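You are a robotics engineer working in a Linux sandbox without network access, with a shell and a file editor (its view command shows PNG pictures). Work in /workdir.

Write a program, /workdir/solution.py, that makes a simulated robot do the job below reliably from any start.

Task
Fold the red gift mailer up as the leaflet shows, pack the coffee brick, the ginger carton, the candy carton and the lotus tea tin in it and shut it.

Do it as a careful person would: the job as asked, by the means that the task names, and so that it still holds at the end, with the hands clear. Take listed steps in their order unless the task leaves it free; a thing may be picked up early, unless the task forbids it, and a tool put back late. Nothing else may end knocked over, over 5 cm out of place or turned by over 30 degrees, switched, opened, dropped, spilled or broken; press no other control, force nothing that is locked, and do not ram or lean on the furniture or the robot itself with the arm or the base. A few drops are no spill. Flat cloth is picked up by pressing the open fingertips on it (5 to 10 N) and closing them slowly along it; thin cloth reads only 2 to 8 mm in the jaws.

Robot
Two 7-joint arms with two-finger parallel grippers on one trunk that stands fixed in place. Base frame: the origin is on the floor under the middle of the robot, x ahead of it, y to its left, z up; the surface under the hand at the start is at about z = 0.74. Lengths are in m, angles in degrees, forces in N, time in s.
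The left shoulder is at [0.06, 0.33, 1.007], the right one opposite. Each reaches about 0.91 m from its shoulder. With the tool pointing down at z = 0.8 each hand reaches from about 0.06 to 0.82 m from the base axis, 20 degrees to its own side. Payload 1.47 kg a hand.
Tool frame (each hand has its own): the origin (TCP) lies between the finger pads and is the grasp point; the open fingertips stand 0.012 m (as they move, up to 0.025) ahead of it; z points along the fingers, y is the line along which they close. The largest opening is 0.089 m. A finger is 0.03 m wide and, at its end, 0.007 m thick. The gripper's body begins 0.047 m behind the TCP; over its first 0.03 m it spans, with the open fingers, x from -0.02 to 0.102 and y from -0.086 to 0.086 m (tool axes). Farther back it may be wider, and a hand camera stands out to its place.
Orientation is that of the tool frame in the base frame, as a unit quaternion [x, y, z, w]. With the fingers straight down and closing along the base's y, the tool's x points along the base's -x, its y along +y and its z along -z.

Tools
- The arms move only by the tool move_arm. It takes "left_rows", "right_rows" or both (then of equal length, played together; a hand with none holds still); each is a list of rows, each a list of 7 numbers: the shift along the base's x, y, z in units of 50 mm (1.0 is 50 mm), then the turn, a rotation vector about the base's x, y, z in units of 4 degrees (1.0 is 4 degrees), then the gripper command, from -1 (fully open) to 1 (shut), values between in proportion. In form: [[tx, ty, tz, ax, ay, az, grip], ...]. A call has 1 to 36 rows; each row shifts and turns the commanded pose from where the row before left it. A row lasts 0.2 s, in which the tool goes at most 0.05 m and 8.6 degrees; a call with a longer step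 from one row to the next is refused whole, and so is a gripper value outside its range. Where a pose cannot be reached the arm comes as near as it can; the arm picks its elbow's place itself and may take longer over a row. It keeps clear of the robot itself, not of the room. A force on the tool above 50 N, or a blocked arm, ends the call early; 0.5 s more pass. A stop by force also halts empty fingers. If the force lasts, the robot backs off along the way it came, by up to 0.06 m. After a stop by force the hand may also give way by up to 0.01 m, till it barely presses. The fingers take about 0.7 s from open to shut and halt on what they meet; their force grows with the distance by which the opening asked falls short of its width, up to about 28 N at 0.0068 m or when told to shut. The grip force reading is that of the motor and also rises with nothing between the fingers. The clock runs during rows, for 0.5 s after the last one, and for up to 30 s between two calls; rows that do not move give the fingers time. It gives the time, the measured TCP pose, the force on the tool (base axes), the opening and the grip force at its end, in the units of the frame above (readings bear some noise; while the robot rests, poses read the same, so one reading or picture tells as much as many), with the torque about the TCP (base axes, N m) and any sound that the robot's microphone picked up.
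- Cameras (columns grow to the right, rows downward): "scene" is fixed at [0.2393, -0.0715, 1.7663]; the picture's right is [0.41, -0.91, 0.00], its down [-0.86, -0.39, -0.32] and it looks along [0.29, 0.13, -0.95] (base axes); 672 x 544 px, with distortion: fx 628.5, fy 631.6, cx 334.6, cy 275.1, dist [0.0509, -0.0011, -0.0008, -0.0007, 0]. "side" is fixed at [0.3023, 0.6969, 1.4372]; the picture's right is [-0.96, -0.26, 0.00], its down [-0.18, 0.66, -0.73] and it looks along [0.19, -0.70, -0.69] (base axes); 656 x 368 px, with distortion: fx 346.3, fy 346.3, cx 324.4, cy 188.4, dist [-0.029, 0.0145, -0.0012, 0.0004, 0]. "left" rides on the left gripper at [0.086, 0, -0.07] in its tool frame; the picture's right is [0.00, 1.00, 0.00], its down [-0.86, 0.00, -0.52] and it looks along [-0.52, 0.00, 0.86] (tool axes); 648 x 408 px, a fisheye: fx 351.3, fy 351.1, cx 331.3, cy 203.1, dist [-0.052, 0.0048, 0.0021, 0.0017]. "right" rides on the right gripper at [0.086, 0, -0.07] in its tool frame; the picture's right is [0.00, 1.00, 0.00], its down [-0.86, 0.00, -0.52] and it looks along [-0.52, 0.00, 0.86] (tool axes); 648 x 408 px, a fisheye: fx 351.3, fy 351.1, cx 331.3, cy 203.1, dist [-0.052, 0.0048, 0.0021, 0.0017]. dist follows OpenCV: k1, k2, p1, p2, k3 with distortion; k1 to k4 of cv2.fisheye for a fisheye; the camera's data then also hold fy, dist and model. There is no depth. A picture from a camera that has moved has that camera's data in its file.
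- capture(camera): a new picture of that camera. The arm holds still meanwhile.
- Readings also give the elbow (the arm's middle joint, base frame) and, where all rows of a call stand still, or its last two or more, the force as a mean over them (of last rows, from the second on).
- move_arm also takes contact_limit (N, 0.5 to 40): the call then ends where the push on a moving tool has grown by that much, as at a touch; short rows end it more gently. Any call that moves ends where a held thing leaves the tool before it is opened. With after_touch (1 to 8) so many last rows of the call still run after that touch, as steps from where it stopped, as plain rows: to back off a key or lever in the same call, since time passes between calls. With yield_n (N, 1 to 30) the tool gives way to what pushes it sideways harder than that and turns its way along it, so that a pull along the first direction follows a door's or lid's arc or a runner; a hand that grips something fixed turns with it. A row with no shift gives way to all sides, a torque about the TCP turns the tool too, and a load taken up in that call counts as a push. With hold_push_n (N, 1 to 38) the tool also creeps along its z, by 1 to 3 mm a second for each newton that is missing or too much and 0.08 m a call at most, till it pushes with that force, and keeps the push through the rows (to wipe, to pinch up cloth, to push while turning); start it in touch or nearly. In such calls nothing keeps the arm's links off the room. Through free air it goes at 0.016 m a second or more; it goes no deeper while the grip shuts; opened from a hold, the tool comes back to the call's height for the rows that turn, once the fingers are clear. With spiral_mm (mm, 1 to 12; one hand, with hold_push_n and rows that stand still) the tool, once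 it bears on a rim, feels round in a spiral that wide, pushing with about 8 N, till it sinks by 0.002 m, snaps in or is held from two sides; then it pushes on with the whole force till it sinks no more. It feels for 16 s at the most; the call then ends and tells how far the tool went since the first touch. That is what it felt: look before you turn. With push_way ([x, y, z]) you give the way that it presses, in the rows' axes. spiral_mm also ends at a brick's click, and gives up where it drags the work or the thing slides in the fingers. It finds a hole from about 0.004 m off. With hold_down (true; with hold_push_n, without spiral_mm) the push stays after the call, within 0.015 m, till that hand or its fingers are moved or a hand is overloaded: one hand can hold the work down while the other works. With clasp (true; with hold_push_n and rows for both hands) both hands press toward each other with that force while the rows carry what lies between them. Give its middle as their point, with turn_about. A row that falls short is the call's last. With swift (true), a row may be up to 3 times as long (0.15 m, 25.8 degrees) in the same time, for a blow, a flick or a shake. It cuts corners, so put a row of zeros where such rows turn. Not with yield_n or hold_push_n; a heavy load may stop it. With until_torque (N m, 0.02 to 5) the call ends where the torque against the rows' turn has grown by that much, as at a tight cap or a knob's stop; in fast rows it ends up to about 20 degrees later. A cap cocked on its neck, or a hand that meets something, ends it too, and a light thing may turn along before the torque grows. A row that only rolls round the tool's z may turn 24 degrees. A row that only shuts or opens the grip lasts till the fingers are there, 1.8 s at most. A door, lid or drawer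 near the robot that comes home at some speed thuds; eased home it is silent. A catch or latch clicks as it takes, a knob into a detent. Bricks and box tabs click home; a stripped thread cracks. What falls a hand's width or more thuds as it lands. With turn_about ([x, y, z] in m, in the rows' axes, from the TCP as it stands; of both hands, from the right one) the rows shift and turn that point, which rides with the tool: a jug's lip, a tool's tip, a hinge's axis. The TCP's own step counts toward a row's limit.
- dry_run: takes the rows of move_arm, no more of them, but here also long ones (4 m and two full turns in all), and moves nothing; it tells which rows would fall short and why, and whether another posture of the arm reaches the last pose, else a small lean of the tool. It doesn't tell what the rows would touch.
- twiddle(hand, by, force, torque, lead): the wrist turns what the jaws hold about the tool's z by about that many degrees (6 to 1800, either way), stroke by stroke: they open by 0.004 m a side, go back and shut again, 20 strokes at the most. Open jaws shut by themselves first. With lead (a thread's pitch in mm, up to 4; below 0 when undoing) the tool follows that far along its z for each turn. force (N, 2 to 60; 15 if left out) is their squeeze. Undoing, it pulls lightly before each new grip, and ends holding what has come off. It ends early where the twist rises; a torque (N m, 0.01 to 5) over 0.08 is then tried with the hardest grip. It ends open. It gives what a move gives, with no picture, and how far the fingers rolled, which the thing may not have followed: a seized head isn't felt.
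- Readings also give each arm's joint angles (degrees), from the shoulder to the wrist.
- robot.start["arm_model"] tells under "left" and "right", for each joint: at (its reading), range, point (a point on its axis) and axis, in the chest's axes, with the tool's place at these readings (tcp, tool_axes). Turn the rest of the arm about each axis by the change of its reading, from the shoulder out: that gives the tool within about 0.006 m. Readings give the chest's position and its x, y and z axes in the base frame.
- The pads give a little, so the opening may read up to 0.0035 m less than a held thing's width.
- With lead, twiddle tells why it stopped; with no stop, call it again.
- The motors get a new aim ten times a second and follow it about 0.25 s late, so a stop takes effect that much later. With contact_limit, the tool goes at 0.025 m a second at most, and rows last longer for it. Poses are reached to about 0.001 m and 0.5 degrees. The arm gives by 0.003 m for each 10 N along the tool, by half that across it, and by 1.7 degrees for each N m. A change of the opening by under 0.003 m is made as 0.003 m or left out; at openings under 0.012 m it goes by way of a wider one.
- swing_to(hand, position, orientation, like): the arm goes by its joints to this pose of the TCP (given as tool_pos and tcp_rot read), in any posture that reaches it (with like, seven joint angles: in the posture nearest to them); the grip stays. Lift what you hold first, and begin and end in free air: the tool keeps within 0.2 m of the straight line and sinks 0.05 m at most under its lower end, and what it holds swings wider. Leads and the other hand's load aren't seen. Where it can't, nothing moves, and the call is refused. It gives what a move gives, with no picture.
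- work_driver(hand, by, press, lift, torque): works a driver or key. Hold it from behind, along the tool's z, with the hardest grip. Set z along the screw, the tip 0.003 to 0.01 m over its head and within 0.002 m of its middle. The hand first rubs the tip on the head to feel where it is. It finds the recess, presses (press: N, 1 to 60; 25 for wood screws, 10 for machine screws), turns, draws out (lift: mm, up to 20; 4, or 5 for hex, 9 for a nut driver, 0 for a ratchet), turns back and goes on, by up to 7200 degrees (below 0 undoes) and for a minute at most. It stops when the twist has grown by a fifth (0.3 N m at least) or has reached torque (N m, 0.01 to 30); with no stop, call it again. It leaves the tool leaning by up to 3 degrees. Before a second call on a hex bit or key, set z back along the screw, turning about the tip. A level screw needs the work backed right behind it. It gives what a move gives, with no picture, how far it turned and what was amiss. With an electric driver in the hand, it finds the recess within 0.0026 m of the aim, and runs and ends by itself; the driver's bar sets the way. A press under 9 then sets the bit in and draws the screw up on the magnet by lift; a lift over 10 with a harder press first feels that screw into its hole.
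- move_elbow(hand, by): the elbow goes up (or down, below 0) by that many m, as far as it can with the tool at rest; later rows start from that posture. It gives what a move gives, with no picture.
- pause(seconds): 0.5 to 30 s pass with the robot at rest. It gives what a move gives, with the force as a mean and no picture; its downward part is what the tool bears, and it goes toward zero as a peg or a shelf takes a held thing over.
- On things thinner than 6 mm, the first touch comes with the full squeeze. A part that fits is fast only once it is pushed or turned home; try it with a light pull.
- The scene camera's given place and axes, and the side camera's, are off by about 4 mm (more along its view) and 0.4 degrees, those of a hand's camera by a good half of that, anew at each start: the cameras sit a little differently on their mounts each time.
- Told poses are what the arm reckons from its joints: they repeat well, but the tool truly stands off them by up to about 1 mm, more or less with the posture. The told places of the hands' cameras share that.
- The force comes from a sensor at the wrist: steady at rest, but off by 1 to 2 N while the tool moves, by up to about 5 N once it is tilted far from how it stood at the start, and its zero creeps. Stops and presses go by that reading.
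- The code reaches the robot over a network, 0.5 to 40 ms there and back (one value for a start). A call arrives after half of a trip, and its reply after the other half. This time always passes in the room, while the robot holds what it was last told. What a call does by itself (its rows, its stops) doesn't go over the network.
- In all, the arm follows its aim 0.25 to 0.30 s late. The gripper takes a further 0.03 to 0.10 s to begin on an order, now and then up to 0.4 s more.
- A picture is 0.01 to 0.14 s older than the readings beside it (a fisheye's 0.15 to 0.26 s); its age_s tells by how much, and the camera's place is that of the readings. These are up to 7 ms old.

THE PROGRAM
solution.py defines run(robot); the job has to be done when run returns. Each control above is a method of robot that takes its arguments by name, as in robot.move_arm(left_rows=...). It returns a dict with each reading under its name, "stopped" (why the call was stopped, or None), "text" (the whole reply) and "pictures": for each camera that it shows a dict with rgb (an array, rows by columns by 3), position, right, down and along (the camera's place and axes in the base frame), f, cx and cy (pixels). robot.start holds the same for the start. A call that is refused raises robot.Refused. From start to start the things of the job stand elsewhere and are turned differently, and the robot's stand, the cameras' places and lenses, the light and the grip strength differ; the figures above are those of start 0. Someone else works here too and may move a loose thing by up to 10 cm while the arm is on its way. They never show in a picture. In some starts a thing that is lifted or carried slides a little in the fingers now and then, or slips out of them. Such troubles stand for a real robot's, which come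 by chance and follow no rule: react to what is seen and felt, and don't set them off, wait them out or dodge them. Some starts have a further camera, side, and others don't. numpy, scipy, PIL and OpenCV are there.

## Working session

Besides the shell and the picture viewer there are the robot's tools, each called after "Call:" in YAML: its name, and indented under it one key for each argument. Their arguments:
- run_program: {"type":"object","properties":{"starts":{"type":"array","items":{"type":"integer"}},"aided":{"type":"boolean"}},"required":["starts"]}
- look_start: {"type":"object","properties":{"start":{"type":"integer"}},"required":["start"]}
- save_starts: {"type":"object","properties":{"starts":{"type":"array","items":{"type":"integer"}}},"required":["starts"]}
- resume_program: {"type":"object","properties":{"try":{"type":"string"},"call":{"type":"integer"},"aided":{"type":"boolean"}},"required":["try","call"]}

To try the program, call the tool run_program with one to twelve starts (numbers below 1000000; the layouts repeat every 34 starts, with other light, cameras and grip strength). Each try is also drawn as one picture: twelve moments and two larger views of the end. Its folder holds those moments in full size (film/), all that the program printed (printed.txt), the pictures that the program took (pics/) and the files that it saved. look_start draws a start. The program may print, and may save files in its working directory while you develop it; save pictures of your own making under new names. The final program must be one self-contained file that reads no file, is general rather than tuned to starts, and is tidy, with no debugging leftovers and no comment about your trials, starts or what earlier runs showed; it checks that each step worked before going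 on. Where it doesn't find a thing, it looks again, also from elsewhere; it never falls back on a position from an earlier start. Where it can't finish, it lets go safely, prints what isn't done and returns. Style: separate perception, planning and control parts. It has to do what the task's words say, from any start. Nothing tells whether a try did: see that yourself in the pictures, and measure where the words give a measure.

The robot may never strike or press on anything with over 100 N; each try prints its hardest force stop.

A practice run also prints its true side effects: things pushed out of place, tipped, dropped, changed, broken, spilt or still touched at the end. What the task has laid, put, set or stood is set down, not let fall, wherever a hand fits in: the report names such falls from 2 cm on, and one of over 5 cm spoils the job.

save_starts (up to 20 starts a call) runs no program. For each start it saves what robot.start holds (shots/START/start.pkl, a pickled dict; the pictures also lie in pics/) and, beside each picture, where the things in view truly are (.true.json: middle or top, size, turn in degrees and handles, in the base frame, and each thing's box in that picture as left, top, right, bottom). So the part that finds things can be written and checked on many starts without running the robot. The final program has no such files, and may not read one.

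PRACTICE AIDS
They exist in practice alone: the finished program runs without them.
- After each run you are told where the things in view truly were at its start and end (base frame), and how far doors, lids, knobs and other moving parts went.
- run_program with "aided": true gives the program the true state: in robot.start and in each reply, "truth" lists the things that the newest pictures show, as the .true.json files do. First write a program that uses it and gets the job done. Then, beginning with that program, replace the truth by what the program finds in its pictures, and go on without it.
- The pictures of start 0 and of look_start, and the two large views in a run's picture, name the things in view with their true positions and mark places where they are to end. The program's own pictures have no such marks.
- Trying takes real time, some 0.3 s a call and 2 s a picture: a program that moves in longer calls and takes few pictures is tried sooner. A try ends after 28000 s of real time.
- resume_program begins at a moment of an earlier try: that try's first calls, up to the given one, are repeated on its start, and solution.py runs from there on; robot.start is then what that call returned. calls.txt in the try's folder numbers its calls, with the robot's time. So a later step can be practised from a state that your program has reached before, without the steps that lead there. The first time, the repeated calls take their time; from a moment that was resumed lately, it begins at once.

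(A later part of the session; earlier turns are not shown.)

Call:
run_program:
  starts: [110,111,112,113,114,115,116,117,118,119,120,121]

```text
start 110: the program ran to its end; ended at 563 s after 371 calls; force stops 0; side effects: none; picture: runs/072_start110/film.png
truly, at the start (base frame, m): red gift mailer middle [0.435, -0.037, 0.741], turned -74.0 degrees; coffee brick middle [0.538, 0.24, 0.753], turned 75.0 degrees; red gift mailer inside top [0.439, -0.036, 0.743], turned -74.0 degrees; ginger carton middle [0.363, 0.327, 0.752], turned 137.0 degrees; candy carton middle [0.393, -0.432, 0.751], turned -28.0 degrees; lotus tea tin middle [0.554, -0.465, 0.753], turned 123.0 degrees; red gift mailer left back ear middle [0.486, 0.109, 0.741], turned to 0.0 degrees (shut 90.0, open 0.0); red gift mailer left wall top middle [0.39, 0.122, 0.741], turned to 0.0 degrees (shut 90.0, open 0.0); red gift mailer left outer wall middle [0.399, 0.091, 0.741], turned to -0.0 degrees (shut 90.0, open 0.0); red gift mailer left inner wall middle [0.381, 0.153, 0.741], turned to 0.0 degrees (shut 90.0, open 0.0); red gift mailer left lid wing middle [0.577, 0.121, 0.741], turned to 0.0 degrees (shut 90.0, open 0.0); red gift mailer left front ear middle [0.316, 0.061, 0.741], turned to -0.0 degrees (shut 90.0, open 0.0); red gift mailer back wall middle [0.522, -0.013, 0.741], turned to -0.0 degrees (shut 90.0, open 0.0); red gift mailer right front ear middle [0.385, -0.183, 0.741], turned to -0.0 degrees (shut 90.0, open 0.0); red gift mailer right wall top middle [0.481, -0.197, 0.741], turned to 0.0 degrees (shut 90.0, open 0.0); red gift mailer right inner wall middle [0.49, -0.228, 0.741], turned to 0.0 degrees (shut 90.0, open 0.0)
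truly, at the end (base frame, m): red gift mailer middle [0.536, 0.002, 0.741], turned -90.0 degrees; coffee brick middle [0.51, 0.038, 0.756], turned 89.0 degrees; red gift mailer inside top [0.54, 0.002, 0.743], turned -90.0 degrees; ginger carton middle [0.568, -0.036, 0.755], turned 90.0 degrees; candy carton middle [0.517, -0.046, 0.754], turned -90.0 degrees; lotus tea tin middle [0.566, 0.05, 0.756], turned -177.0 degrees; red gift mailer right wall top middle [0.536, -0.098, 0.8], turned to 91.7 degrees (shut 90.0, open 0.0); red gift mailer left wall top middle [0.537, 0.102, 0.801], turned to 90.4 degrees (shut 90.0, open 0.0); red gift mailer right front ear middle [0.502, -0.098, 0.77], turned to 89.5 degrees (shut 90.0, open 0.0); red gift mailer left front ear middle [0.503, 0.102, 0.77], turned to 89.5 degrees (shut 90.0, open 0.0); red gift mailer right outer wall middle [0.536, -0.102, 0.771], turned to 89.5 degrees (shut 90.0, open 0.0); red gift mailer left outer wall middle [0.537, 0.105, 0.771], turned to 89.5 degrees (shut 90.0, open 0.0); red gift mailer right lid wing middle [0.536, -0.091, 0.776], turned to 88.9 degrees (shut 90.0, open 0.0); red gift mailer left lid wing middle [0.537, 0.094, 0.776], turned to 88.9 degrees (shut 90.0, open 0.0); red gift mailer right inner wall middle [0.536, -0.094, 0.771], turned to 87.6 degrees (shut 90.0, open 0.0); red gift mailer left inner wall middle [0.537, 0.098, 0.771], turned to 88.9 degrees (shut 90.0, open 0.0)
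truly, parts that move: red gift mailer left back ear turns from 90 (shut) to 0 (open) degrees: 0 at the start, -0.9 to 154.6 on the way, 89.5 at the end; red gift mailer left wall top turns from 90 (shut) to 0 (open) degrees: 0 at the start, 0 to 98.2 on the way, 90.4 at the end; red gift mailer left outer wall turns from 90 (shut) to 0 (open) degrees: -0 at the start, -0.7 to 90.4 on the way, 89.5 at the end; red gift mailer left inner wall turns from 90 (shut) to 0 (open) degrees: 0 at the start, 0 to 109.8 on the way, 88.9 at the end; red gift mailer left lid wing turns from 90 (shut) to 0 (open) degrees: 0 at the start, 0 to 92.6 on the way, 88.9 at the end; red gift mailer left front ear turns from 90 (shut) to 0 (open) degrees: -0 at the start, -6.8 to 156 on the way, 89.5 at the end; red gift mailer back wall turns from 90 (shut) to 0 (open) degrees: -0 at the start, -0.6 to 103 on the way, 91.1 at the end; red gift mailer right front ear turns from 90 (shut) to 0 (open) degrees: -0 at the start, -28.5 to 156.3 on the way, 89.5 at the end
The mailer is folded, packed and shut.

start 111: the program ran to its end; ended at 602 s after 408 calls; force stops 0; side effects: none; picture: runs/072_start111/film.png
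truly, at the start (base frame, m): red gift mailer middle [0.517, -0.008, 0.741], turned -39.0 degrees; coffee brick middle [0.388, 0.251, 0.753], turned 142.0 degrees; red gift mailer inside top [0.519, -0.005, 0.743], turned -39.0 degrees; ginger carton middle [0.587, 0.307, 0.752], turned 41.0 degrees; candy carton middle [0.387, -0.316, 0.751], turned -176.0 degrees; lotus tea tin middle [0.43, -0.499, 0.753], turned 173.0 degrees; red gift mailer left back ear middle [0.474, 0.141, 0.741], turned to 0.0 degrees (shut 90.0, open 0.0); red gift mailer left wall top middle [0.388, 0.096, 0.741], turned to 0.0 degrees (shut 90.0, open 0.0); red gift mailer left outer wall middle [0.413, 0.075, 0.741], turned to -0.0 degrees (shut 90.0, open 0.0); red gift mailer right front ear middle [0.56, -0.157, 0.741], turned to -0.0 degrees (shut 90.0, open 0.0); red gift mailer left inner wall middle [0.363, 0.116, 0.741], turned to 0.0 degrees (shut 90.0, open 0.0); red gift mailer left lid wing middle [0.541, 0.203, 0.741], turned to 0.0 degrees (shut 90.0, open 0.0); red gift mailer right inner wall middle [0.671, -0.132, 0.741], turned to 0.0 degrees (shut 90.0, open 0.0); red gift mailer right wall top middle [0.646, -0.112, 0.741], turned to 0.0 degrees (shut 90.0, open 0.0); red gift mailer back wall middle [0.573, 0.062, 0.741], turned to -0.0 degrees (shut 90.0, open 0.0); red gift mailer left front ear middle [0.362, 0.002, 0.741], turned to -0.0 degrees (shut 90.0, open 0.0)
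truly, at the end (base frame, m): red gift mailer middle [0.537, 0.002, 0.741], turned -90.0 degrees; coffee brick middle [0.509, 0.037, 0.756], turned 90.0 degrees; red gift mailer inside top [0.541, 0.002, 0.743], turned -90.0 degrees; ginger carton middle [0.567, -0.037, 0.755], turned -90.0 degrees; candy carton middle [0.517, -0.044, 0.754], turned 90.0 degrees; lotus tea tin middle [0.566, 0.051, 0.756], turned -128.0 degrees; red gift mailer right wall top middle [0.537, -0.098, 0.801], turned to 89.3 degrees (shut 90.0, open 0.0); red gift mailer left wall top middle [0.537, 0.102, 0.8], turned to 92.7 degrees (shut 90.0, open 0.0); red gift mailer right front ear middle [0.503, -0.098, 0.77], turned to 89.5 degrees (shut 90.0, open 0.0); red gift mailer left front ear middle [0.503, 0.102, 0.77], turned to 89.5 degrees (shut 90.0, open 0.0); red gift mailer right outer wall middle [0.537, -0.102, 0.771], turned to 89.5 degrees (shut 90.0, open 0.0); red gift mailer left outer wall middle [0.537, 0.105, 0.771], turned to 89.5 degrees (shut 90.0, open 0.0); red gift mailer right lid wing middle [0.537, -0.091, 0.776], turned to 88.9 degrees (shut 90.0, open 0.0); red gift mailer left lid wing middle [0.537, 0.094, 0.776], turned to 88.9 degrees (shut 90.0, open 0.0); red gift mailer right inner wall middle [0.537, -0.095, 0.772], turned to 90.0 degrees (shut 90.0, open 0.0); red gift mailer left inner wall middle [0.537, 0.098, 0.771], turned to 86.6 degrees (shut 90.0, open 0.0)
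truly, parts that move: red gift mailer left back ear turns from 90 (shut) to 0 (open) degrees: 0 at the start, -1.1 to 151.5 on the way, 89.5 at the end; red gift mailer left wall top turns from 90 (shut) to 0 (open) degrees: 0 at the start, 0 to 98.3 on the way, 92.7 at the end; red gift mailer left outer wall turns from 90 (shut) to 0 (open) degrees: -0 at the start, -0.2 to 90.5 on the way, 89.5 at the end; red gift mailer right front ear turns from 90 (shut) to 0 (open) degrees: -0 at the start, -29.5 to 158.1 on the way, 89.5 at the end; red gift mailer left inner wall turns from 90 (shut) to 0 (open) degrees: 0 at the start, 0 to 110.3 on the way, 86.6 at the end; red gift mailer left lid wing turns from 90 (shut) to 0 (open) degrees: 0 at the start, -0.4 to 92.4 on the way, 88.9 at the end; red gift mailer right inner wall turns from 90 (shut) to 0 (open) degrees: 0 at the start, 0 to 109.7 on the way, 90 at the end; red gift mailer right wall top turns from 90 (shut) to 0 (open) degrees: 0 at the start, 0 to 98.2 on the way, 89.3 at the end
The candy carton slipped out of the fingers.
The mailer is folded, packed and shut.

start 112: the program ran to its end; ended at 641 s after 415 calls; force stops 0; side effects: none; picture: runs/072_start112/film.png
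truly, at the start (base frame, m): red gift mailer middle [0.52, -0.029, 0.741], turned -30.0 degrees; coffee brick middle [0.481, 0.298, 0.753], turned -79.0 degrees; red gift mailer inside top [0.522, -0.026, 0.743], turned -30.0 degrees; ginger carton middle [0.66, 0.321, 0.752], turned 59.0 degrees; candy carton middle [0.393, -0.296, 0.751], turned 51.0 degrees; lotus tea tin middle [0.557, -0.276, 0.753], turned 126.0 degrees; red gift mailer front wall middle [0.475, -0.107, 0.741], turned to 0.0 degrees (shut 90.0, open 0.0); red gift mailer right front ear middle [0.586, -0.169, 0.741], turned to -0.0 degrees (shut 90.0, open 0.0); red gift mailer right outer wall middle [0.635, -0.095, 0.741], turned to -0.0 degrees (shut 90.0, open 0.0); red gift mailer left front ear middle [0.365, -0.043, 0.741], turned to -0.0 degrees (shut 90.0, open 0.0); red gift mailer right wall top middle [0.664, -0.111, 0.741], turned to 0.0 degrees (shut 90.0, open 0.0); red gift mailer right inner wall middle [0.692, -0.127, 0.741], turned to 0.0 degrees (shut 90.0, open 0.0); red gift mailer left back ear middle [0.453, 0.111, 0.741], turned to 0.0 degrees (shut 90.0, open 0.0); red gift mailer left lid wing middle [0.51, 0.183, 0.741], turned to 0.0 degrees (shut 90.0, open 0.0); red gift mailer left outer wall middle [0.404, 0.037, 0.741], turned to -0.0 degrees (shut 90.0, open 0.0); red gift mailer left wall top middle [0.375, 0.053, 0.741], turned to 0.0 degrees (shut 90.0, open 0.0)
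truly, at the end (base frame, m): red gift mailer middle [0.537, 0.0, 0.741], turned -90.0 degrees; coffee brick middle [0.509, 0.035, 0.756], turned -91.0 degrees; red gift mailer inside top [0.541, 0.0, 0.743], turned -90.0 degrees; ginger carton middle [0.566, -0.039, 0.755], turned -90.0 degrees; candy carton middle [0.517, -0.048, 0.754], turned 89.0 degrees; lotus tea tin middle [0.566, 0.049, 0.756], turned 66.0 degrees; red gift mailer right wall top middle [0.536, -0.1, 0.8], turned to 91.4 degrees (shut 90.0, open 0.0); red gift mailer left wall top middle [0.538, 0.1, 0.8], turned to 90.5 degrees (shut 90.0, open 0.0); red gift mailer right front ear middle [0.502, -0.1, 0.77], turned to 89.5 degrees (shut 90.0, open 0.0); red gift mailer left front ear middle [0.504, 0.1, 0.77], turned to 89.5 degrees (shut 90.0, open 0.0); red gift mailer right outer wall middle [0.536, -0.104, 0.771], turned to 89.5 degrees (shut 90.0, open 0.0); red gift mailer right lid wing middle [0.536, -0.092, 0.776], turned to 88.9 degrees (shut 90.0, open 0.0); red gift mailer left outer wall middle [0.538, 0.104, 0.771], turned to 89.5 degrees (shut 90.0, open 0.0); red gift mailer right inner wall middle [0.536, -0.096, 0.771], turned to 87.9 degrees (shut 90.0, open 0.0); red gift mailer left lid wing middle [0.538, 0.092, 0.776], turned to 88.9 degrees (shut 90.0, open 0.0); red gift mailer left inner wall middle [0.538, 0.096, 0.771], turned to 88.8 degrees (shut 90.0, open 0.0)
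truly, parts that move: red gift mailer front wall turns from 90 (shut) to 0 (open) degrees: 0 at the start, 0 to 139 on the way, 89.2 at the end; red gift mailer right front ear turns from 90 (shut) to 0 (open) degrees: -0 at the start, -28.4 to 156.4 on the way, 89.5 at the end; red gift mailer right outer wall turns from 90 (shut) to 0 (open) degrees: -0 at the start, -0 to 90.5 on the way, 89.5 at the end; red gift mailer left front ear turns from 90 (shut) to 0 (open) degrees: -0 at the start, -6.5 to 157.9 on the way, 89.5 at the end; red gift mailer right wall top turns from 90 (shut) to 0 (open) degrees: 0 at the start, 0 to 98 on the way, 91.4 at the end; red gift mailer right inner wall turns from 90 (shut) to 0 (open) degrees: 0 at the start, 0 to 109.9 on the way, 87.9 at the end; red gift mailer left back ear turns from 90 (shut) to 0 (open) degrees: 0 at the start, -1 to 153.8 on the way, 89.5 at the end; red gift mailer left lid wing turns from 90 (shut) to 0 (open) degrees: 0 at the start, -0.4 to 92 on the way, 88.9 at the end
The coffee brick slipped out of the fingers.
The mailer is folded, packed and shut.

start 113: the program ran to its end; ended at 629 s after 420 calls; force stops 0; side effects: none; picture: runs/072_start113/film.png
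truly, at the start (base frame, m): red gift mailer middle [0.447, -0.144, 0.741], turned 33.0 degrees; coffee brick middle [0.42, 0.233, 0.753], turned -145.0 degrees; red gift mailer inside top [0.445, -0.14, 0.743], turned 33.0 degrees; ginger carton middle [0.741, 0.198, 0.752], turned -171.0 degrees; candy carton middle [0.598, -0.376, 0.751], turned 107.0 degrees; lotus tea tin middle [0.448, -0.45, 0.753], turned 167.0 degrees; red gift mailer lid middle [0.349, 0.006, 0.741], turned to -0.0 degrees (shut 90.0, open 0.0); red gift mailer right lid wing middle [0.443, 0.069, 0.741], turned to 0.0 degrees (shut 90.0, open 0.0); red gift mailer tuck flap middle [0.302, 0.077, 0.741], turned to -0.0 degrees (shut 90.0, open 0.0); red gift mailer back wall middle [0.397, -0.068, 0.741], turned to -0.0 degrees (shut 90.0, open 0.0); red gift mailer right back ear middle [0.504, 0.0, 0.741], turned to 0.0 degrees (shut 90.0, open 0.0); red gift mailer left front ear middle [0.389, -0.287, 0.741], turned to -0.0 degrees (shut 90.0, open 0.0); red gift mailer left lid wing middle [0.253, -0.056, 0.741], turned to 0.0 degrees (shut 90.0, open 0.0); red gift mailer front wall middle [0.496, -0.219, 0.741], turned to 0.0 degrees (shut 90.0, open 0.0); red gift mailer right outer wall middle [0.558, -0.071, 0.741], turned to -0.0 degrees (shut 90.0, open 0.0); red gift mailer left back ear middle [0.292, -0.139, 0.741], turned to 0.0 degrees (shut 90.0, open 0.0)
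truly, at the end (base frame, m): red gift mailer middle [0.537, -0.001, 0.741], turned -90.0 degrees; coffee brick middle [0.51, 0.034, 0.756], turned -90.0 degrees; red gift mailer inside top [0.541, -0.001, 0.743], turned -90.0 degrees; ginger carton middle [0.567, -0.041, 0.755], turned -91.0 degrees; candy carton middle [0.516, -0.048, 0.754], turned 89.0 degrees; lotus tea tin middle [0.566, 0.047, 0.756], turned -134.0 degrees; red gift mailer right wall top middle [0.536, -0.101, 0.8], turned to 91.5 degrees (shut 90.0, open 0.0); red gift mailer left wall top middle [0.537, 0.099, 0.8], turned to 92.8 degrees (shut 90.0, open 0.0); red gift mailer right front ear middle [0.502, -0.101, 0.77], turned to 89.5 degrees (shut 90.0, open 0.0); red gift mailer left front ear middle [0.503, 0.099, 0.77], turned to 89.5 degrees (shut 90.0, open 0.0); red gift mailer right outer wall middle [0.536, -0.104, 0.771], turned to 89.5 degrees (shut 90.0, open 0.0); red gift mailer left outer wall middle [0.537, 0.103, 0.771], turned to 89.5 degrees (shut 90.0, open 0.0); red gift mailer right lid wing middle [0.536, -0.093, 0.776], turned to 88.9 degrees (shut 90.0, open 0.0); red gift mailer left lid wing middle [0.537, 0.091, 0.776], turned to 88.9 degrees (shut 90.0, open 0.0); red gift mailer right inner wall middle [0.536, -0.097, 0.771], turned to 87.8 degrees (shut 90.0, open 0.0); red gift mailer left inner wall middle [0.537, 0.095, 0.771], turned to 86.5 degrees (shut 90.0, open 0.0)
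truly, parts that move: red gift mailer lid turns from 90 (shut) to 0 (open) degrees: -0 at the start, -27.4 to 91.1 on the way, 91.1 at the end; red gift mailer right lid wing turns from 90 (shut) to 0 (open) degrees: 0 at the start, -0.1 to 92.1 on the way, 88.9 at the end; red gift mailer tuck flap turns from 90 (shut) to 0 (open) degrees: -0 at the start, -0.1 to 116.5 on the way, 88.5 at the end; red gift mailer back wall turns from 90 (shut) to 0 (open) degrees: -0 at the start, -0.7 to 106.6 on the way, 91.2 at the end; red gift mailer right back ear turns from 90 (shut) to 0 (open) degrees: 0 at the start, -4.1 to 150.7 on the way, 89.5 at the end; red gift mailer left front ear turns from 90 (shut) to 0 (open) degrees: -0 at the start, -6.6 to 157 on the way, 89.5 at the end; red gift mailer left lid wing turns from 90 (shut) to 0 (open) degrees: 0 at the start, -0.5 to 92.1 on the way, 88.9 at the end; red gift mailer front wall turns from 90 (shut) to 0 (open) degrees: 0 at the start, 0 to 139.1 on the way, 89.2 at the end
The mailer is folded, packed and shut.

start 114: the program ran to its end; ended at 616 s after 409 calls; force stops 0; side effects: none; picture: runs/072_start114/film.png
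truly, at the start (base frame, m): red gift mailer middle [0.46, -0.071, 0.741], turned -56.0 degrees; coffee brick middle [0.492, 0.305, 0.753], turned -157.0 degrees; red gift mailer inside top [0.463, -0.069, 0.743], turned -56.0 degrees; ginger carton middle [0.364, 0.209, 0.752], turned -158.0 degrees; candy carton middle [0.297, -0.385, 0.751], turned -113.0 degrees; lotus tea tin middle [0.499, -0.377, 0.753], turned 34.0 degrees; red gift mailer left back ear middle [0.463, 0.083, 0.741], turned to 0.0 degrees (shut 90.0, open 0.0); red gift mailer left outer wall middle [0.386, 0.039, 0.741], turned to -0.0 degrees (shut 90.0, open 0.0); red gift mailer left wall top middle [0.368, 0.067, 0.741], turned to 0.0 degrees (shut 90.0, open 0.0); red gift mailer left lid wing middle [0.546, 0.123, 0.741], turned to 0.0 degrees (shut 90.0, open 0.0); red gift mailer left inner wall middle [0.35, 0.094, 0.741], turned to 0.0 degrees (shut 90.0, open 0.0); red gift mailer back wall middle [0.535, -0.021, 0.741], turned to -0.0 degrees (shut 90.0, open 0.0); red gift mailer lid middle [0.608, 0.027, 0.741], turned to -0.0 degrees (shut 90.0, open 0.0); red gift mailer left front ear middle [0.315, -0.015, 0.741], turned to -0.0 degrees (shut 90.0, open 0.0); red gift mailer right front ear middle [0.456, -0.226, 0.741], turned to -0.0 degrees (shut 90.0, open 0.0); red gift mailer front wall middle [0.385, -0.121, 0.741], turned to 0.0 degrees (shut 90.0, open 0.0)
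truly, at the end (base frame, m): red gift mailer middle [0.538, 0.003, 0.741], turned -90.0 degrees; coffee brick middle [0.513, 0.037, 0.756], turned -90.0 degrees; red gift mailer inside top [0.542, 0.003, 0.743], turned -90.0 degrees; ginger carton middle [0.57, -0.035, 0.755], turned -90.0 degrees; candy carton middle [0.518, -0.047, 0.754], turned -90.0 degrees; lotus tea tin middle [0.567, 0.051, 0.756], turned -26.0 degrees; red gift mailer left wall top middle [0.538, 0.103, 0.8], turned to 92.9 degrees (shut 90.0, open 0.0); red gift mailer right wall top middle [0.538, -0.097, 0.8], turned to 92.1 degrees (shut 90.0, open 0.0); red gift mailer left front ear middle [0.504, 0.103, 0.77], turned to 89.5 degrees (shut 90.0, open 0.0); red gift mailer right front ear middle [0.504, -0.097, 0.77], turned to 89.5 degrees (shut 90.0, open 0.0); red gift mailer left outer wall middle [0.538, 0.106, 0.771], turned to 89.5 degrees (shut 90.0, open 0.0); red gift mailer right outer wall middle [0.538, -0.101, 0.771], turned to 89.5 degrees (shut 90.0, open 0.0); red gift mailer left lid wing middle [0.538, 0.095, 0.776], turned to 88.9 degrees (shut 90.0, open 0.0); red gift mailer right lid wing middle [0.538, -0.09, 0.776], turned to 88.9 degrees (shut 90.0, open 0.0); red gift mailer left inner wall middle [0.538, 0.099, 0.771], turned to 86.4 degrees (shut 90.0, open 0.0); red gift mailer right inner wall middle [0.538, -0.094, 0.771], turned to 87.2 degrees (shut 90.0, open 0.0)
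truly, parts that move: red gift mailer left back ear turns from 90 (shut) to 0 (open) degrees: 0 at the start, -1.1 to 153.7 on the way, 89.5 at the end; red gift mailer left outer wall turns from 90 (shut) to 0 (open) degrees: -0 at the start, -0.2 to 90.5 on the way, 89.5 at the end; red gift mailer left wall top turns from 90 (shut) to 0 (open) degrees: 0 at the start, 0 to 98.3 on the way, 92.9 at the end; red gift mailer left lid wing turns from 90 (shut) to 0 (open) degrees: 0 at the start, 0 to 92.7 on the way, 88.9 at the end; red gift mailer left inner wall turns from 90 (shut) to 0 (open) degrees: 0 at the start, 0 to 109.1 on the way, 86.4 at the end; red gift mailer back wall turns from 90 (shut) to 0 (open) degrees: -0 at the start, -0.7 to 107.2 on the way, 91.1 at the end; red gift mailer lid turns from 90 (shut) to 0 (open) degrees: -0 at the start, -27.3 to 91.1 on the way, 91.1 at the end; red gift mailer left front ear turns from 90 (shut) to 0 (open) degrees: -0 at the start, -6.7 to 155.5 on the way, 89.5 at the end
The mailer is folded, packed and shut.

start 115: the program ran to its end; ended at 607 s after 395 calls; force stops 0; side effects: none; picture: runs/072_start115/film.png
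truly, at the start (base frame, m): red gift mailer middle [0.579, 0.069, 0.741], turned -78.0 degrees; coffee brick middle [0.506, 0.425, 0.753], turned -146.0 degrees; red gift mailer inside top [0.583, 0.07, 0.743], turned -78.0 degrees; ginger carton middle [0.634, 0.311, 0.752], turned 118.0 degrees; candy carton middle [0.679, -0.194, 0.751], turned -67.0 degrees; lotus tea tin middle [0.556, -0.263, 0.753], turned -24.0 degrees; red gift mailer right front ear middle [0.52, -0.074, 0.741], turned to -0.0 degrees (shut 90.0, open 0.0); red gift mailer left front ear middle [0.466, 0.174, 0.741], turned to -0.0 degrees (shut 90.0, open 0.0); red gift mailer left inner wall middle [0.537, 0.263, 0.741], turned to 0.0 degrees (shut 90.0, open 0.0); red gift mailer left wall top middle [0.544, 0.231, 0.741], turned to 0.0 degrees (shut 90.0, open 0.0); red gift mailer left outer wall middle [0.551, 0.199, 0.741], turned to -0.0 degrees (shut 90.0, open 0.0); red gift mailer right wall top middle [0.615, -0.093, 0.741], turned to 0.0 degrees (shut 90.0, open 0.0); red gift mailer right inner wall middle [0.621, -0.125, 0.741], turned to 0.0 degrees (shut 90.0, open 0.0); red gift mailer right outer wall middle [0.608, -0.061, 0.741], turned to -0.0 degrees (shut 90.0, open 0.0); red gift mailer front wall middle [0.492, 0.05, 0.741], turned to 0.0 degrees (shut 90.0, open 0.0); red gift mailer left back ear middle [0.639, 0.212, 0.741], turned to 0.0 degrees (shut 90.0, open 0.0)
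truly, at the end (base frame, m): red gift mailer middle [0.536, 0.0, 0.741], turned -90.0 degrees; coffee brick middle [0.51, 0.035, 0.756], turned 89.0 degrees; red gift mailer inside top [0.54, 0.0, 0.743], turned -90.0 degrees; ginger carton middle [0.566, -0.039, 0.755], turned 89.0 degrees; candy carton middle [0.517, -0.047, 0.754], turned -90.0 degrees; lotus tea tin middle [0.564, 0.048, 0.756], turned -84.0 degrees; red gift mailer right wall top middle [0.535, -0.101, 0.8], turned to 91.5 degrees (shut 90.0, open 0.0); red gift mailer left wall top middle [0.536, 0.1, 0.8], turned to 92.6 degrees (shut 90.0, open 0.0); red gift mailer right front ear middle [0.501, -0.1, 0.77], turned to 89.5 degrees (shut 90.0, open 0.0); red gift mailer left front ear middle [0.502, 0.1, 0.77], turned to 89.5 degrees (shut 90.0, open 0.0); red gift mailer right outer wall middle [0.535, -0.104, 0.771], turned to 89.5 degrees (shut 90.0, open 0.0); red gift mailer right lid wing middle [0.535, -0.093, 0.776], turned to 88.9 degrees (shut 90.0, open 0.0); red gift mailer left outer wall middle [0.536, 0.103, 0.771], turned to 89.5 degrees (shut 90.0, open 0.0); red gift mailer right inner wall middle [0.535, -0.097, 0.771], turned to 87.8 degrees (shut 90.0, open 0.0); red gift mailer left lid wing middle [0.536, 0.092, 0.776], turned to 88.9 degrees (shut 90.0, open 0.0); red gift mailer left inner wall middle [0.536, 0.096, 0.771], turned to 86.7 degrees (shut 90.0, open 0.0)
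truly, parts that move: red gift mailer right front ear turns from 90 (shut) to 0 (open) degrees: -0 at the start, -28 to 154.8 on the way, 89.5 at the end; red gift mailer left front ear turns from 90 (shut) to 0 (open) degrees: -0 at the start, -6.7 to 157.4 on the way, 89.5 at the end; red gift mailer left inner wall turns from 90 (shut) to 0 (open) degrees: 0 at the start, 0 to 110 on the way, 86.7 at the end; red gift mailer left wall top turns from 90 (shut) to 0 (open) degrees: 0 at the start, 0 to 98.2 on the way, 92.6 at the end; red gift mailer left outer wall turns from 90 (shut) to 0 (open) degrees: -0 at the start, -0.5 to 90.5 on the way, 89.5 at the end; red gift mailer right wall top turns from 90 (shut) to 0 (open) degrees: 0 at the start, 0 to 98.3 on the way, 91.5 at the end; red gift mailer right inner wall turns from 90 (shut) to 0 (open) degrees: 0 at the start, 0 to 109.8 on the way, 87.8 at the end; red gift mailer right outer wall turns from 90 (shut) to 0 (open) degrees: -0 at the start, -0 to 90.5 on the way, 89.5 at the end
The mailer is folded, packed and shut.

start 116: the program ran to its end; ended at 628 s after 421 calls; force stops 0; side effects: none; picture: runs/072_start116/film.png
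truly, at the start (base frame, m): red gift mailer middle [0.586, -0.164, 0.741], turned 12.0 degrees; coffee brick middle [0.655, 0.185, 0.753], turned -91.0 degrees; red gift mailer inside top [0.586, -0.161, 0.743], turned 12.0 degrees; ginger carton middle [0.421, 0.185, 0.752], turned -165.0 degrees; candy carton middle [0.411, -0.457, 0.751], turned -121.0 degrees; lotus tea tin middle [0.388, -0.312, 0.753], turned 17.0 degrees; red gift mailer left front ear middle [0.481, -0.278, 0.741], turned to -0.0 degrees (shut 90.0, open 0.0); red gift mailer left inner wall middle [0.393, -0.206, 0.741], turned to 0.0 degrees (shut 90.0, open 0.0); red gift mailer left wall top middle [0.424, -0.199, 0.741], turned to 0.0 degrees (shut 90.0, open 0.0); red gift mailer left outer wall middle [0.456, -0.192, 0.741], turned to -0.0 degrees (shut 90.0, open 0.0); red gift mailer left lid wing middle [0.438, -0.012, 0.741], turned to 0.0 degrees (shut 90.0, open 0.0); red gift mailer front wall middle [0.605, -0.252, 0.741], turned to 0.0 degrees (shut 90.0, open 0.0); red gift mailer tuck flap middle [0.532, 0.093, 0.741], turned to -0.0 degrees (shut 90.0, open 0.0); red gift mailer left back ear middle [0.444, -0.104, 0.741], turned to 0.0 degrees (shut 90.0, open 0.0); red gift mailer lid middle [0.549, 0.01, 0.741], turned to -0.0 degrees (shut 90.0, open 0.0); red gift mailer back wall middle [0.568, -0.076, 0.741], turned to -0.0 degrees (shut 90.0, open 0.0)
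truly, at the end (base frame, m): red gift mailer middle [0.537, 0.001, 0.741], turned -90.0 degrees; coffee brick middle [0.509, 0.036, 0.756], turned -90.0 degrees; red gift mailer inside top [0.541, 0.001, 0.743], turned -90.0 degrees; ginger carton middle [0.567, -0.037, 0.755], turned -90.0 degrees; candy carton middle [0.517, -0.046, 0.754], turned -90.0 degrees; lotus tea tin middle [0.567, 0.049, 0.756], turned 78.0 degrees; red gift mailer right wall top middle [0.537, -0.1, 0.8], turned to 91.3 degrees (shut 90.0, open 0.0); red gift mailer left wall top middle [0.537, 0.101, 0.8], turned to 91.2 degrees (shut 90.0, open 0.0); red gift mailer right front ear middle [0.503, -0.099, 0.77], turned to 89.5 degrees (shut 90.0, open 0.0); red gift mailer left front ear middle [0.503, 0.101, 0.77], turned to 89.5 degrees (shut 90.0, open 0.0); red gift mailer right outer wall middle [0.537, -0.103, 0.771], turned to 89.5 degrees (shut 90.0, open 0.0); red gift mailer left outer wall middle [0.537, 0.104, 0.771], turned to 89.5 degrees (shut 90.0, open 0.0); red gift mailer right lid wing middle [0.537, -0.092, 0.776], turned to 88.9 degrees (shut 90.0, open 0.0); red gift mailer left lid wing middle [0.537, 0.093, 0.776], turned to 88.9 degrees (shut 90.0, open 0.0); red gift mailer right inner wall middle [0.537, -0.096, 0.771], turned to 88.0 degrees (shut 90.0, open 0.0); red gift mailer left inner wall middle [0.537, 0.097, 0.771], turned to 88.1 degrees (shut 90.0, open 0.0)
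truly, parts that move: red gift mailer left front ear turns from 90 (shut) to 0 (open) degrees: -0 at the start, -6.3 to 157.8 on the way, 89.5 at the end; red gift mailer left inner wall turns from 90 (shut) to 0 (open) degrees: 0 at the start, 0 to 109.9 on the way, 88.1 at the end; red gift mailer left wall top turns from 90 (shut) to 0 (open) degrees: 0 at the start, 0 to 98 on the way, 91.2 at the end; red gift mailer left outer wall turns from 90 (shut) to 0 (open) degrees: -0 at the start, -0 to 90.5 on the way, 89.5 at the end; red gift mailer left lid wing turns from 90 (shut) to 0 (open) degrees: 0 at the start, -0.1 to 92.1 on the way, 88.9 at the end; red gift mailer front wall turns from 90 (shut) to 0 (open) degrees: 0 at the start, 0 to 138.9 on the way, 89.2 at the end; red gift mailer tuck flap turns from 90 (shut) to 0 (open) degrees: -0 at the start, -0 to 117.8 on the way, 88.5 at the end; red gift mailer left back ear turns from 90 (shut) to 0 (open) degrees: 0 at the start, -1.2 to 154.5 on the way, 89.5 at the end
The mailer is folded, packed and shut.

start 117: the program ran to its end; ended at 648 s after 429 calls; force stops 0; side effects: none; picture: runs/072_start117/film.png
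truly, at the start (base frame, m): red gift mailer middle [0.598, 0.066, 0.741], turned 34.0 degrees; coffee brick middle [0.364, 0.371, 0.753], turned 51.0 degrees; red gift mailer inside top [0.596, 0.07, 0.743], turned 34.0 degrees; ginger carton middle [0.727, 0.305, 0.752], turned -166.0 degrees; candy carton middle [0.521, -0.43, 0.751], turned 95.0 degrees; lotus tea tin middle [0.495, -0.255, 0.753], turned -162.0 degrees; red gift mailer left lid wing middle [0.403, 0.15, 0.741], turned to 0.0 degrees (shut 90.0, open 0.0); red gift mailer lid middle [0.497, 0.214, 0.741], turned to -0.0 degrees (shut 90.0, open 0.0); red gift mailer tuck flap middle [0.449, 0.284, 0.741], turned to -0.0 degrees (shut 90.0, open 0.0); red gift mailer left back ear middle [0.443, 0.068, 0.741], turned to 0.0 degrees (shut 90.0, open 0.0); red gift mailer back wall middle [0.547, 0.141, 0.741], turned to -0.0 degrees (shut 90.0, open 0.0); red gift mailer right lid wing middle [0.591, 0.279, 0.741], turned to 0.0 degrees (shut 90.0, open 0.0); red gift mailer left inner wall middle [0.435, -0.046, 0.741], turned to 0.0 degrees (shut 90.0, open 0.0); red gift mailer left wall top middle [0.461, -0.027, 0.741], turned to 0.0 degrees (shut 90.0, open 0.0); red gift mailer left outer wall middle [0.488, -0.009, 0.741], turned to -0.0 degrees (shut 90.0, open 0.0); red gift mailer right back ear middle [0.653, 0.211, 0.741], turned to 0.0 degrees (shut 90.0, open 0.0)
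truly, at the end (base frame, m): red gift mailer middle [0.54, 0.001, 0.741], turned -91.0 degrees; coffee brick middle [0.518, 0.039, 0.756], turned -89.0 degrees; red gift mailer inside top [0.544, 0.0, 0.743], turned -91.0 degrees; ginger carton middle [0.569, -0.039, 0.755], turned 89.0 degrees; candy carton middle [0.519, -0.048, 0.754], turned 89.0 degrees; lotus tea tin middle [0.571, 0.047, 0.756], turned 135.0 degrees; red gift mailer right wall top middle [0.539, -0.1, 0.8], turned to 92.2 degrees (shut 90.0, open 0.0); red gift mailer left wall top middle [0.542, 0.101, 0.801], turned to 90.4 degrees (shut 90.0, open 0.0); red gift mailer right front ear middle [0.505, -0.099, 0.77], turned to 89.5 degrees (shut 90.0, open 0.0); red gift mailer left front ear middle [0.508, 0.101, 0.77], turned to 89.5 degrees (shut 90.0, open 0.0); red gift mailer right outer wall middle [0.539, -0.103, 0.771], turned to 89.5 degrees (shut 90.0, open 0.0); red gift mailer left outer wall middle [0.542, 0.104, 0.771], turned to 89.5 degrees (shut 90.0, open 0.0); red gift mailer right lid wing middle [0.539, -0.092, 0.776], turned to 88.9 degrees (shut 90.0, open 0.0); red gift mailer left lid wing middle [0.541, 0.093, 0.776], turned to 88.9 degrees (shut 90.0, open 0.0); red gift mailer right inner wall middle [0.539, -0.096, 0.771], turned to 87.1 degrees (shut 90.0, open 0.0); red gift mailer left inner wall middle [0.541, 0.097, 0.771], turned to 89.0 degrees (shut 90.0, open 0.0)
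truly, parts that move: red gift mailer left lid wing turns from 90 (shut) to 0 (open) degrees: 0 at the start, -0.4 to 91.8 on the way, 88.9 at the end; red gift mailer lid turns from 90 (shut) to 0 (open) degrees: -0 at the start, -28 to 91.1 on the way, 91.1 at the end; red gift mailer tuck flap turns from 90 (shut) to 0 (open) degrees: -0 at the start, -0.1 to 116.7 on the way, 88.5 at the end; red gift mailer left back ear turns from 90 (shut) to 0 (open) degrees: 0 at the start, -1 to 152.4 on the way, 89.5 at the end; red gift mailer back wall turns from 90 (shut) to 0 (open) degrees: -0 at the start, -0.7 to 105 on the way, 91.2 at the end; red gift mailer right lid wing turns from 90 (shut) to 0 (open) degrees: 0 at the start, 0 to 92.6 on the way, 88.9 at the end; red gift mailer left inner wall turns from 90 (shut) to 0 (open) degrees: 0 at the start, 0 to 110 on the way, 89 at the end; red gift mailer left wall top turns from 90 (shut) to 0 (open) degrees: 0 at the start, 0 to 98.1 on the way, 90.4 at the end
The mailer is folded, packed and shut.

start 118: the program ran to its end; ended at 621 s after 417 calls; force stops 0; side effects: none; picture: runs/072_start118/film.png
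truly, at the start (base frame, m): red gift mailer middle [0.518, 0.045, 0.741], turned 1.0 degrees; coffee brick middle [0.37, 0.478, 0.753], turned -95.0 degrees; red gift mailer inside top [0.518, 0.049, 0.743], turned 1.0 degrees; ginger carton middle [0.731, 0.316, 0.752], turned -78.0 degrees; candy carton middle [0.612, -0.134, 0.751], turned -17.0 degrees; lotus tea tin middle [0.55, -0.296, 0.753], turned -163.0 degrees; red gift mailer left front ear middle [0.393, -0.047, 0.741], turned to -0.0 degrees (shut 90.0, open 0.0); red gift mailer front wall middle [0.52, -0.045, 0.741], turned to 0.0 degrees (shut 90.0, open 0.0); red gift mailer left outer wall middle [0.385, 0.042, 0.741], turned to -0.0 degrees (shut 90.0, open 0.0); red gift mailer left lid wing middle [0.4, 0.222, 0.741], turned to 0.0 degrees (shut 90.0, open 0.0); red gift mailer left wall top middle [0.352, 0.041, 0.741], turned to 0.0 degrees (shut 90.0, open 0.0); red gift mailer left inner wall middle [0.32, 0.041, 0.741], turned to 0.0 degrees (shut 90.0, open 0.0); red gift mailer left back ear middle [0.389, 0.131, 0.741], turned to 0.0 degrees (shut 90.0, open 0.0); red gift mailer right front ear middle [0.647, -0.041, 0.741], turned to -0.0 degrees (shut 90.0, open 0.0); red gift mailer lid middle [0.514, 0.224, 0.741], turned to -0.0 degrees (shut 90.0, open 0.0); red gift mailer tuck flap middle [0.512, 0.308, 0.741], turned to -0.0 degrees (shut 90.0, open 0.0)
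truly, at the end (base frame, m): red gift mailer middle [0.536, 0.003, 0.741], turned -91.0 degrees; coffee brick middle [0.51, 0.04, 0.756], turned -90.0 degrees; red gift mailer inside top [0.54, 0.003, 0.743], turned -91.0 degrees; ginger carton middle [0.566, -0.034, 0.755], turned -91.0 degrees; candy carton middle [0.517, -0.043, 0.754], turned -91.0 degrees; lotus tea tin middle [0.568, 0.053, 0.756], turned 137.0 degrees; red gift mailer left wall top middle [0.537, 0.103, 0.801], turned to 90.4 degrees (shut 90.0, open 0.0); red gift mailer right wall top middle [0.535, -0.097, 0.8], turned to 92.2 degrees (shut 90.0, open 0.0); red gift mailer left front ear middle [0.503, 0.104, 0.77], turned to 89.5 degrees (shut 90.0, open 0.0); red gift mailer right front ear middle [0.501, -0.097, 0.77], turned to 89.5 degrees (shut 90.0, open 0.0); red gift mailer left outer wall middle [0.537, 0.107, 0.771], turned to 89.5 degrees (shut 90.0, open 0.0); red gift mailer right outer wall middle [0.535, -0.1, 0.771], turned to 89.5 degrees (shut 90.0, open 0.0); red gift mailer left lid wing middle [0.537, 0.096, 0.776], turned to 88.9 degrees (shut 90.0, open 0.0); red gift mailer right lid wing middle [0.535, -0.089, 0.776], turned to 88.9 degrees (shut 90.0, open 0.0); red gift mailer left inner wall middle [0.537, 0.1, 0.771], turned to 89.0 degrees (shut 90.0, open 0.0); red gift mailer right inner wall middle [0.535, -0.093, 0.771], turned to 87.1 degrees (shut 90.0, open 0.0)
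truly, parts that move: red gift mailer left front ear turns from 90 (shut) to 0 (open) degrees: -0 at the start, -6.7 to 156.1 on the way, 89.5 at the end; red gift mailer front wall turns from 90 (shut) to 0 (open) degrees: 0 at the start, 0 to 139.3 on the way, 89.1 at the end; red gift mailer left outer wall turns from 90 (shut) to 0 (open) degrees: -0 at the start, -0.2 to 90.5 on the way, 89.5 at the end; red gift mailer left lid wing turns from 90 (shut) to 0 (open) degrees: 0 at the start, -1 to 92.2 on the way, 88.9 at the end; red gift mailer left wall top turns from 90 (shut) to 0 (open) degrees: 0 at the start, 0 to 98.2 on the way, 90.4 at the end; red gift mailer left inner wall turns from 90 (shut) to 0 (open) degrees: 0 at the start, 0 to 109.7 on the way, 89 at the end; red gift mailer left back ear turns from 90 (shut) to 0 (open) degrees: 0 at the start, -1 to 151.8 on the way, 89.5 at the end; red gift mailer right front ear turns from 90 (shut) to 0 (open) degrees: -0 at the start, -29.8 to 156.4 on the way, 89.5 at the end
The mailer is folded, packed and shut.

start 119: the program ran to its end; ended at 634 s after 431 calls; force stops 0; side effects: none; picture: runs/072_start119/film.png
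truly, at the start (base frame, m): red gift mailer middle [0.642, -0.044, 0.741], turned 89.0 degrees; coffee brick middle [0.385, 0.282, 0.753], turned -152.0 degrees; red gift mailer inside top [0.638, -0.043, 0.743], turned 89.0 degrees; ginger carton middle [0.601, 0.307, 0.752], turned -127.0 degrees; candy carton middle [0.384, -0.369, 0.751], turned -85.0 degrees; lotus tea tin middle [0.582, -0.35, 0.753], turned 77.0 degrees; red gift mailer right lid wing middle [0.466, 0.075, 0.741], turned to 0.0 degrees (shut 90.0, open 0.0); red gift mailer right back ear middle [0.557, 0.085, 0.741], turned to 0.0 degrees (shut 90.0, open 0.0); red gift mailer right inner wall middle [0.648, 0.155, 0.741], turned to 0.0 degrees (shut 90.0, open 0.0); red gift mailer right wall top middle [0.647, 0.122, 0.741], turned to 0.0 degrees (shut 90.0, open 0.0); red gift mailer right outer wall middle [0.646, 0.089, 0.741], turned to -0.0 degrees (shut 90.0, open 0.0); red gift mailer left lid wing middle [0.46, -0.153, 0.741], turned to 0.0 degrees (shut 90.0, open 0.0); red gift mailer lid middle [0.464, -0.039, 0.741], turned to -0.0 degrees (shut 90.0, open 0.0); red gift mailer back wall middle [0.552, -0.041, 0.741], turned to -0.0 degrees (shut 90.0, open 0.0); red gift mailer tuck flap middle [0.379, -0.037, 0.741], turned to -0.0 degrees (shut 90.0, open 0.0); red gift mailer right front ear middle [0.734, 0.081, 0.741], turned to -0.0 degrees (shut 90.0, open 0.0)
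truly, at the end (base frame, m): red gift mailer middle [0.537, 0.002, 0.741], turned -90.0 degrees; coffee brick middle [0.51, 0.037, 0.756], turned -90.0 degrees; red gift mailer inside top [0.541, 0.002, 0.743], turned -90.0 degrees; ginger carton middle [0.569, -0.036, 0.755], turned 90.0 degrees; candy carton middle [0.519, -0.047, 0.754], turned -90.0 degrees; lotus tea tin middle [0.569, 0.05, 0.756], turned 136.0 degrees; red gift mailer right wall top middle [0.537, -0.098, 0.8], turned to 91.9 degrees (shut 90.0, open 0.0); red gift mailer left wall top middle [0.538, 0.102, 0.8], turned to 92.5 degrees (shut 90.0, open 0.0); red gift mailer right front ear middle [0.503, -0.098, 0.77], turned to 89.5 degrees (shut 90.0, open 0.0); red gift mailer left front ear middle [0.504, 0.102, 0.77], turned to 89.5 degrees (shut 90.0, open 0.0); red gift mailer right outer wall middle [0.537, -0.102, 0.771], turned to 89.5 degrees (shut 90.0, open 0.0); red gift mailer left outer wall middle [0.538, 0.105, 0.771], turned to 89.5 degrees (shut 90.0, open 0.0); red gift mailer right lid wing middle [0.537, -0.091, 0.776], turned to 88.9 degrees (shut 90.0, open 0.0); red gift mailer left lid wing middle [0.538, 0.094, 0.776], turned to 88.9 degrees (shut 90.0, open 0.0); red gift mailer right inner wall middle [0.537, -0.095, 0.771], turned to 87.4 degrees (shut 90.0, open 0.0); red gift mailer left inner wall middle [0.538, 0.098, 0.771], turned to 86.8 degrees (shut 90.0, open 0.0)
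truly, parts that move: red gift mailer right lid wing turns from 90 (shut) to 0 (open) degrees: 0 at the start, 0 to 91.6 on the way, 88.9 at the end; red gift mailer right back ear turns from 90 (shut) to 0 (open) degrees: 0 at the start, -5.1 to 151.5 on the way, 89.5 at the end; red gift mailer right inner wall turns from 90 (shut) to 0 (open) degrees: 0 at the start, 0 to 110.2 on the way, 87.4 at the end; red gift mailer right wall top turns from 90 (shut) to 0 (open) degrees: 0 at the start, 0 to 98.2 on the way, 91.9 at the end; red gift mailer right outer wall turns from 90 (shut) to 0 (open) degrees: -0 at the start, -0 to 90.5 on the way, 89.5 at the end; red gift mailer left lid wing turns from 90 (shut) to 0 (open) degrees: 0 at the start, -0.4 to 92.3 on the way, 88.9 at the end; red gift mailer lid turns from 90 (shut) to 0 (open) degrees: -0 at the start, -27.8 to 91.1 on the way, 91.1 at the end; red gift mailer back wall turns from 90 (shut) to 0 (open) degrees: -0 at the start, -0.6 to 106.3 on the way, 91.1 at the end
The mailer is folded, packed and shut.

start 120: the program ran to its end; ended at 589 s after 386 calls; force stops 0; side effects: none; picture: runs/072_start120/film.png
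truly, at the start (base frame, m): red gift mailer middle [0.518, 0.005, 0.741], turned -96.0 degrees; coffee brick middle [0.502, 0.304, 0.753], turned 57.0 degrees; red gift mailer inside top [0.522, 0.004, 0.743], turned -96.0 degrees; ginger carton middle [0.661, 0.244, 0.752], turned 19.0 degrees; candy carton middle [0.721, -0.416, 0.751], turned 135.0 degrees; lotus tea tin middle [0.627, -0.209, 0.753], turned 125.0 degrees; red gift mailer right inner wall middle [0.498, -0.193, 0.741], turned to 0.0 degrees (shut 90.0, open 0.0); red gift mailer right wall top middle [0.501, -0.16, 0.741], turned to 0.0 degrees (shut 90.0, open 0.0); red gift mailer right back ear middle [0.593, -0.131, 0.741], turned to 0.0 degrees (shut 90.0, open 0.0); red gift mailer right outer wall middle [0.504, -0.128, 0.741], turned to -0.0 degrees (shut 90.0, open 0.0); red gift mailer left front ear middle [0.443, 0.14, 0.741], turned to -0.0 degrees (shut 90.0, open 0.0); red gift mailer right lid wing middle [0.685, -0.127, 0.741], turned to 0.0 degrees (shut 90.0, open 0.0); red gift mailer left outer wall middle [0.532, 0.137, 0.741], turned to -0.0 degrees (shut 90.0, open 0.0); red gift mailer left wall top middle [0.535, 0.17, 0.741], turned to 0.0 degrees (shut 90.0, open 0.0); red gift mailer left inner wall middle [0.538, 0.202, 0.741], turned to 0.0 degrees (shut 90.0, open 0.0); red gift mailer front wall middle [0.429, 0.014, 0.741], turned to 0.0 degrees (shut 90.0, open 0.0)
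truly, at the end (base frame, m): red gift mailer middle [0.538, 0.001, 0.741], turned -90.0 degrees; coffee brick middle [0.513, 0.036, 0.756], turned 90.0 degrees; red gift mailer inside top [0.542, 0.001, 0.743], turned -90.0 degrees; ginger carton middle [0.569, -0.037, 0.755], turned 90.0 degrees; candy carton middle [0.519, -0.047, 0.754], turned 90.0 degrees; lotus tea tin middle [0.568, 0.05, 0.756], turned 64.0 degrees; red gift mailer right wall top middle [0.538, -0.099, 0.8], turned to 91.6 degrees (shut 90.0, open 0.0); red gift mailer left wall top middle [0.537, 0.102, 0.801], turned to 90.1 degrees (shut 90.0, open 0.0); red gift mailer right front ear middle [0.504, -0.099, 0.77], turned to 89.5 degrees (shut 90.0, open 0.0); red gift mailer left front ear middle [0.503, 0.101, 0.77], turned to 89.5 degrees (shut 90.0, open 0.0); red gift mailer right outer wall middle [0.538, -0.102, 0.771], turned to 89.5 degrees (shut 90.0, open 0.0); red gift mailer right lid wing middle [0.538, -0.091, 0.776], turned to 88.9 degrees (shut 90.0, open 0.0); red gift mailer left outer wall middle [0.537, 0.105, 0.771], turned to 89.5 degrees (shut 90.0, open 0.0); red gift mailer left lid wing middle [0.538, 0.094, 0.776], turned to 88.9 degrees (shut 90.0, open 0.0); red gift mailer right inner wall middle [0.538, -0.095, 0.771], turned to 87.7 degrees (shut 90.0, open 0.0); red gift mailer left inner wall middle [0.537, 0.098, 0.771], turned to 89.2 degrees (shut 90.0, open 0.0)
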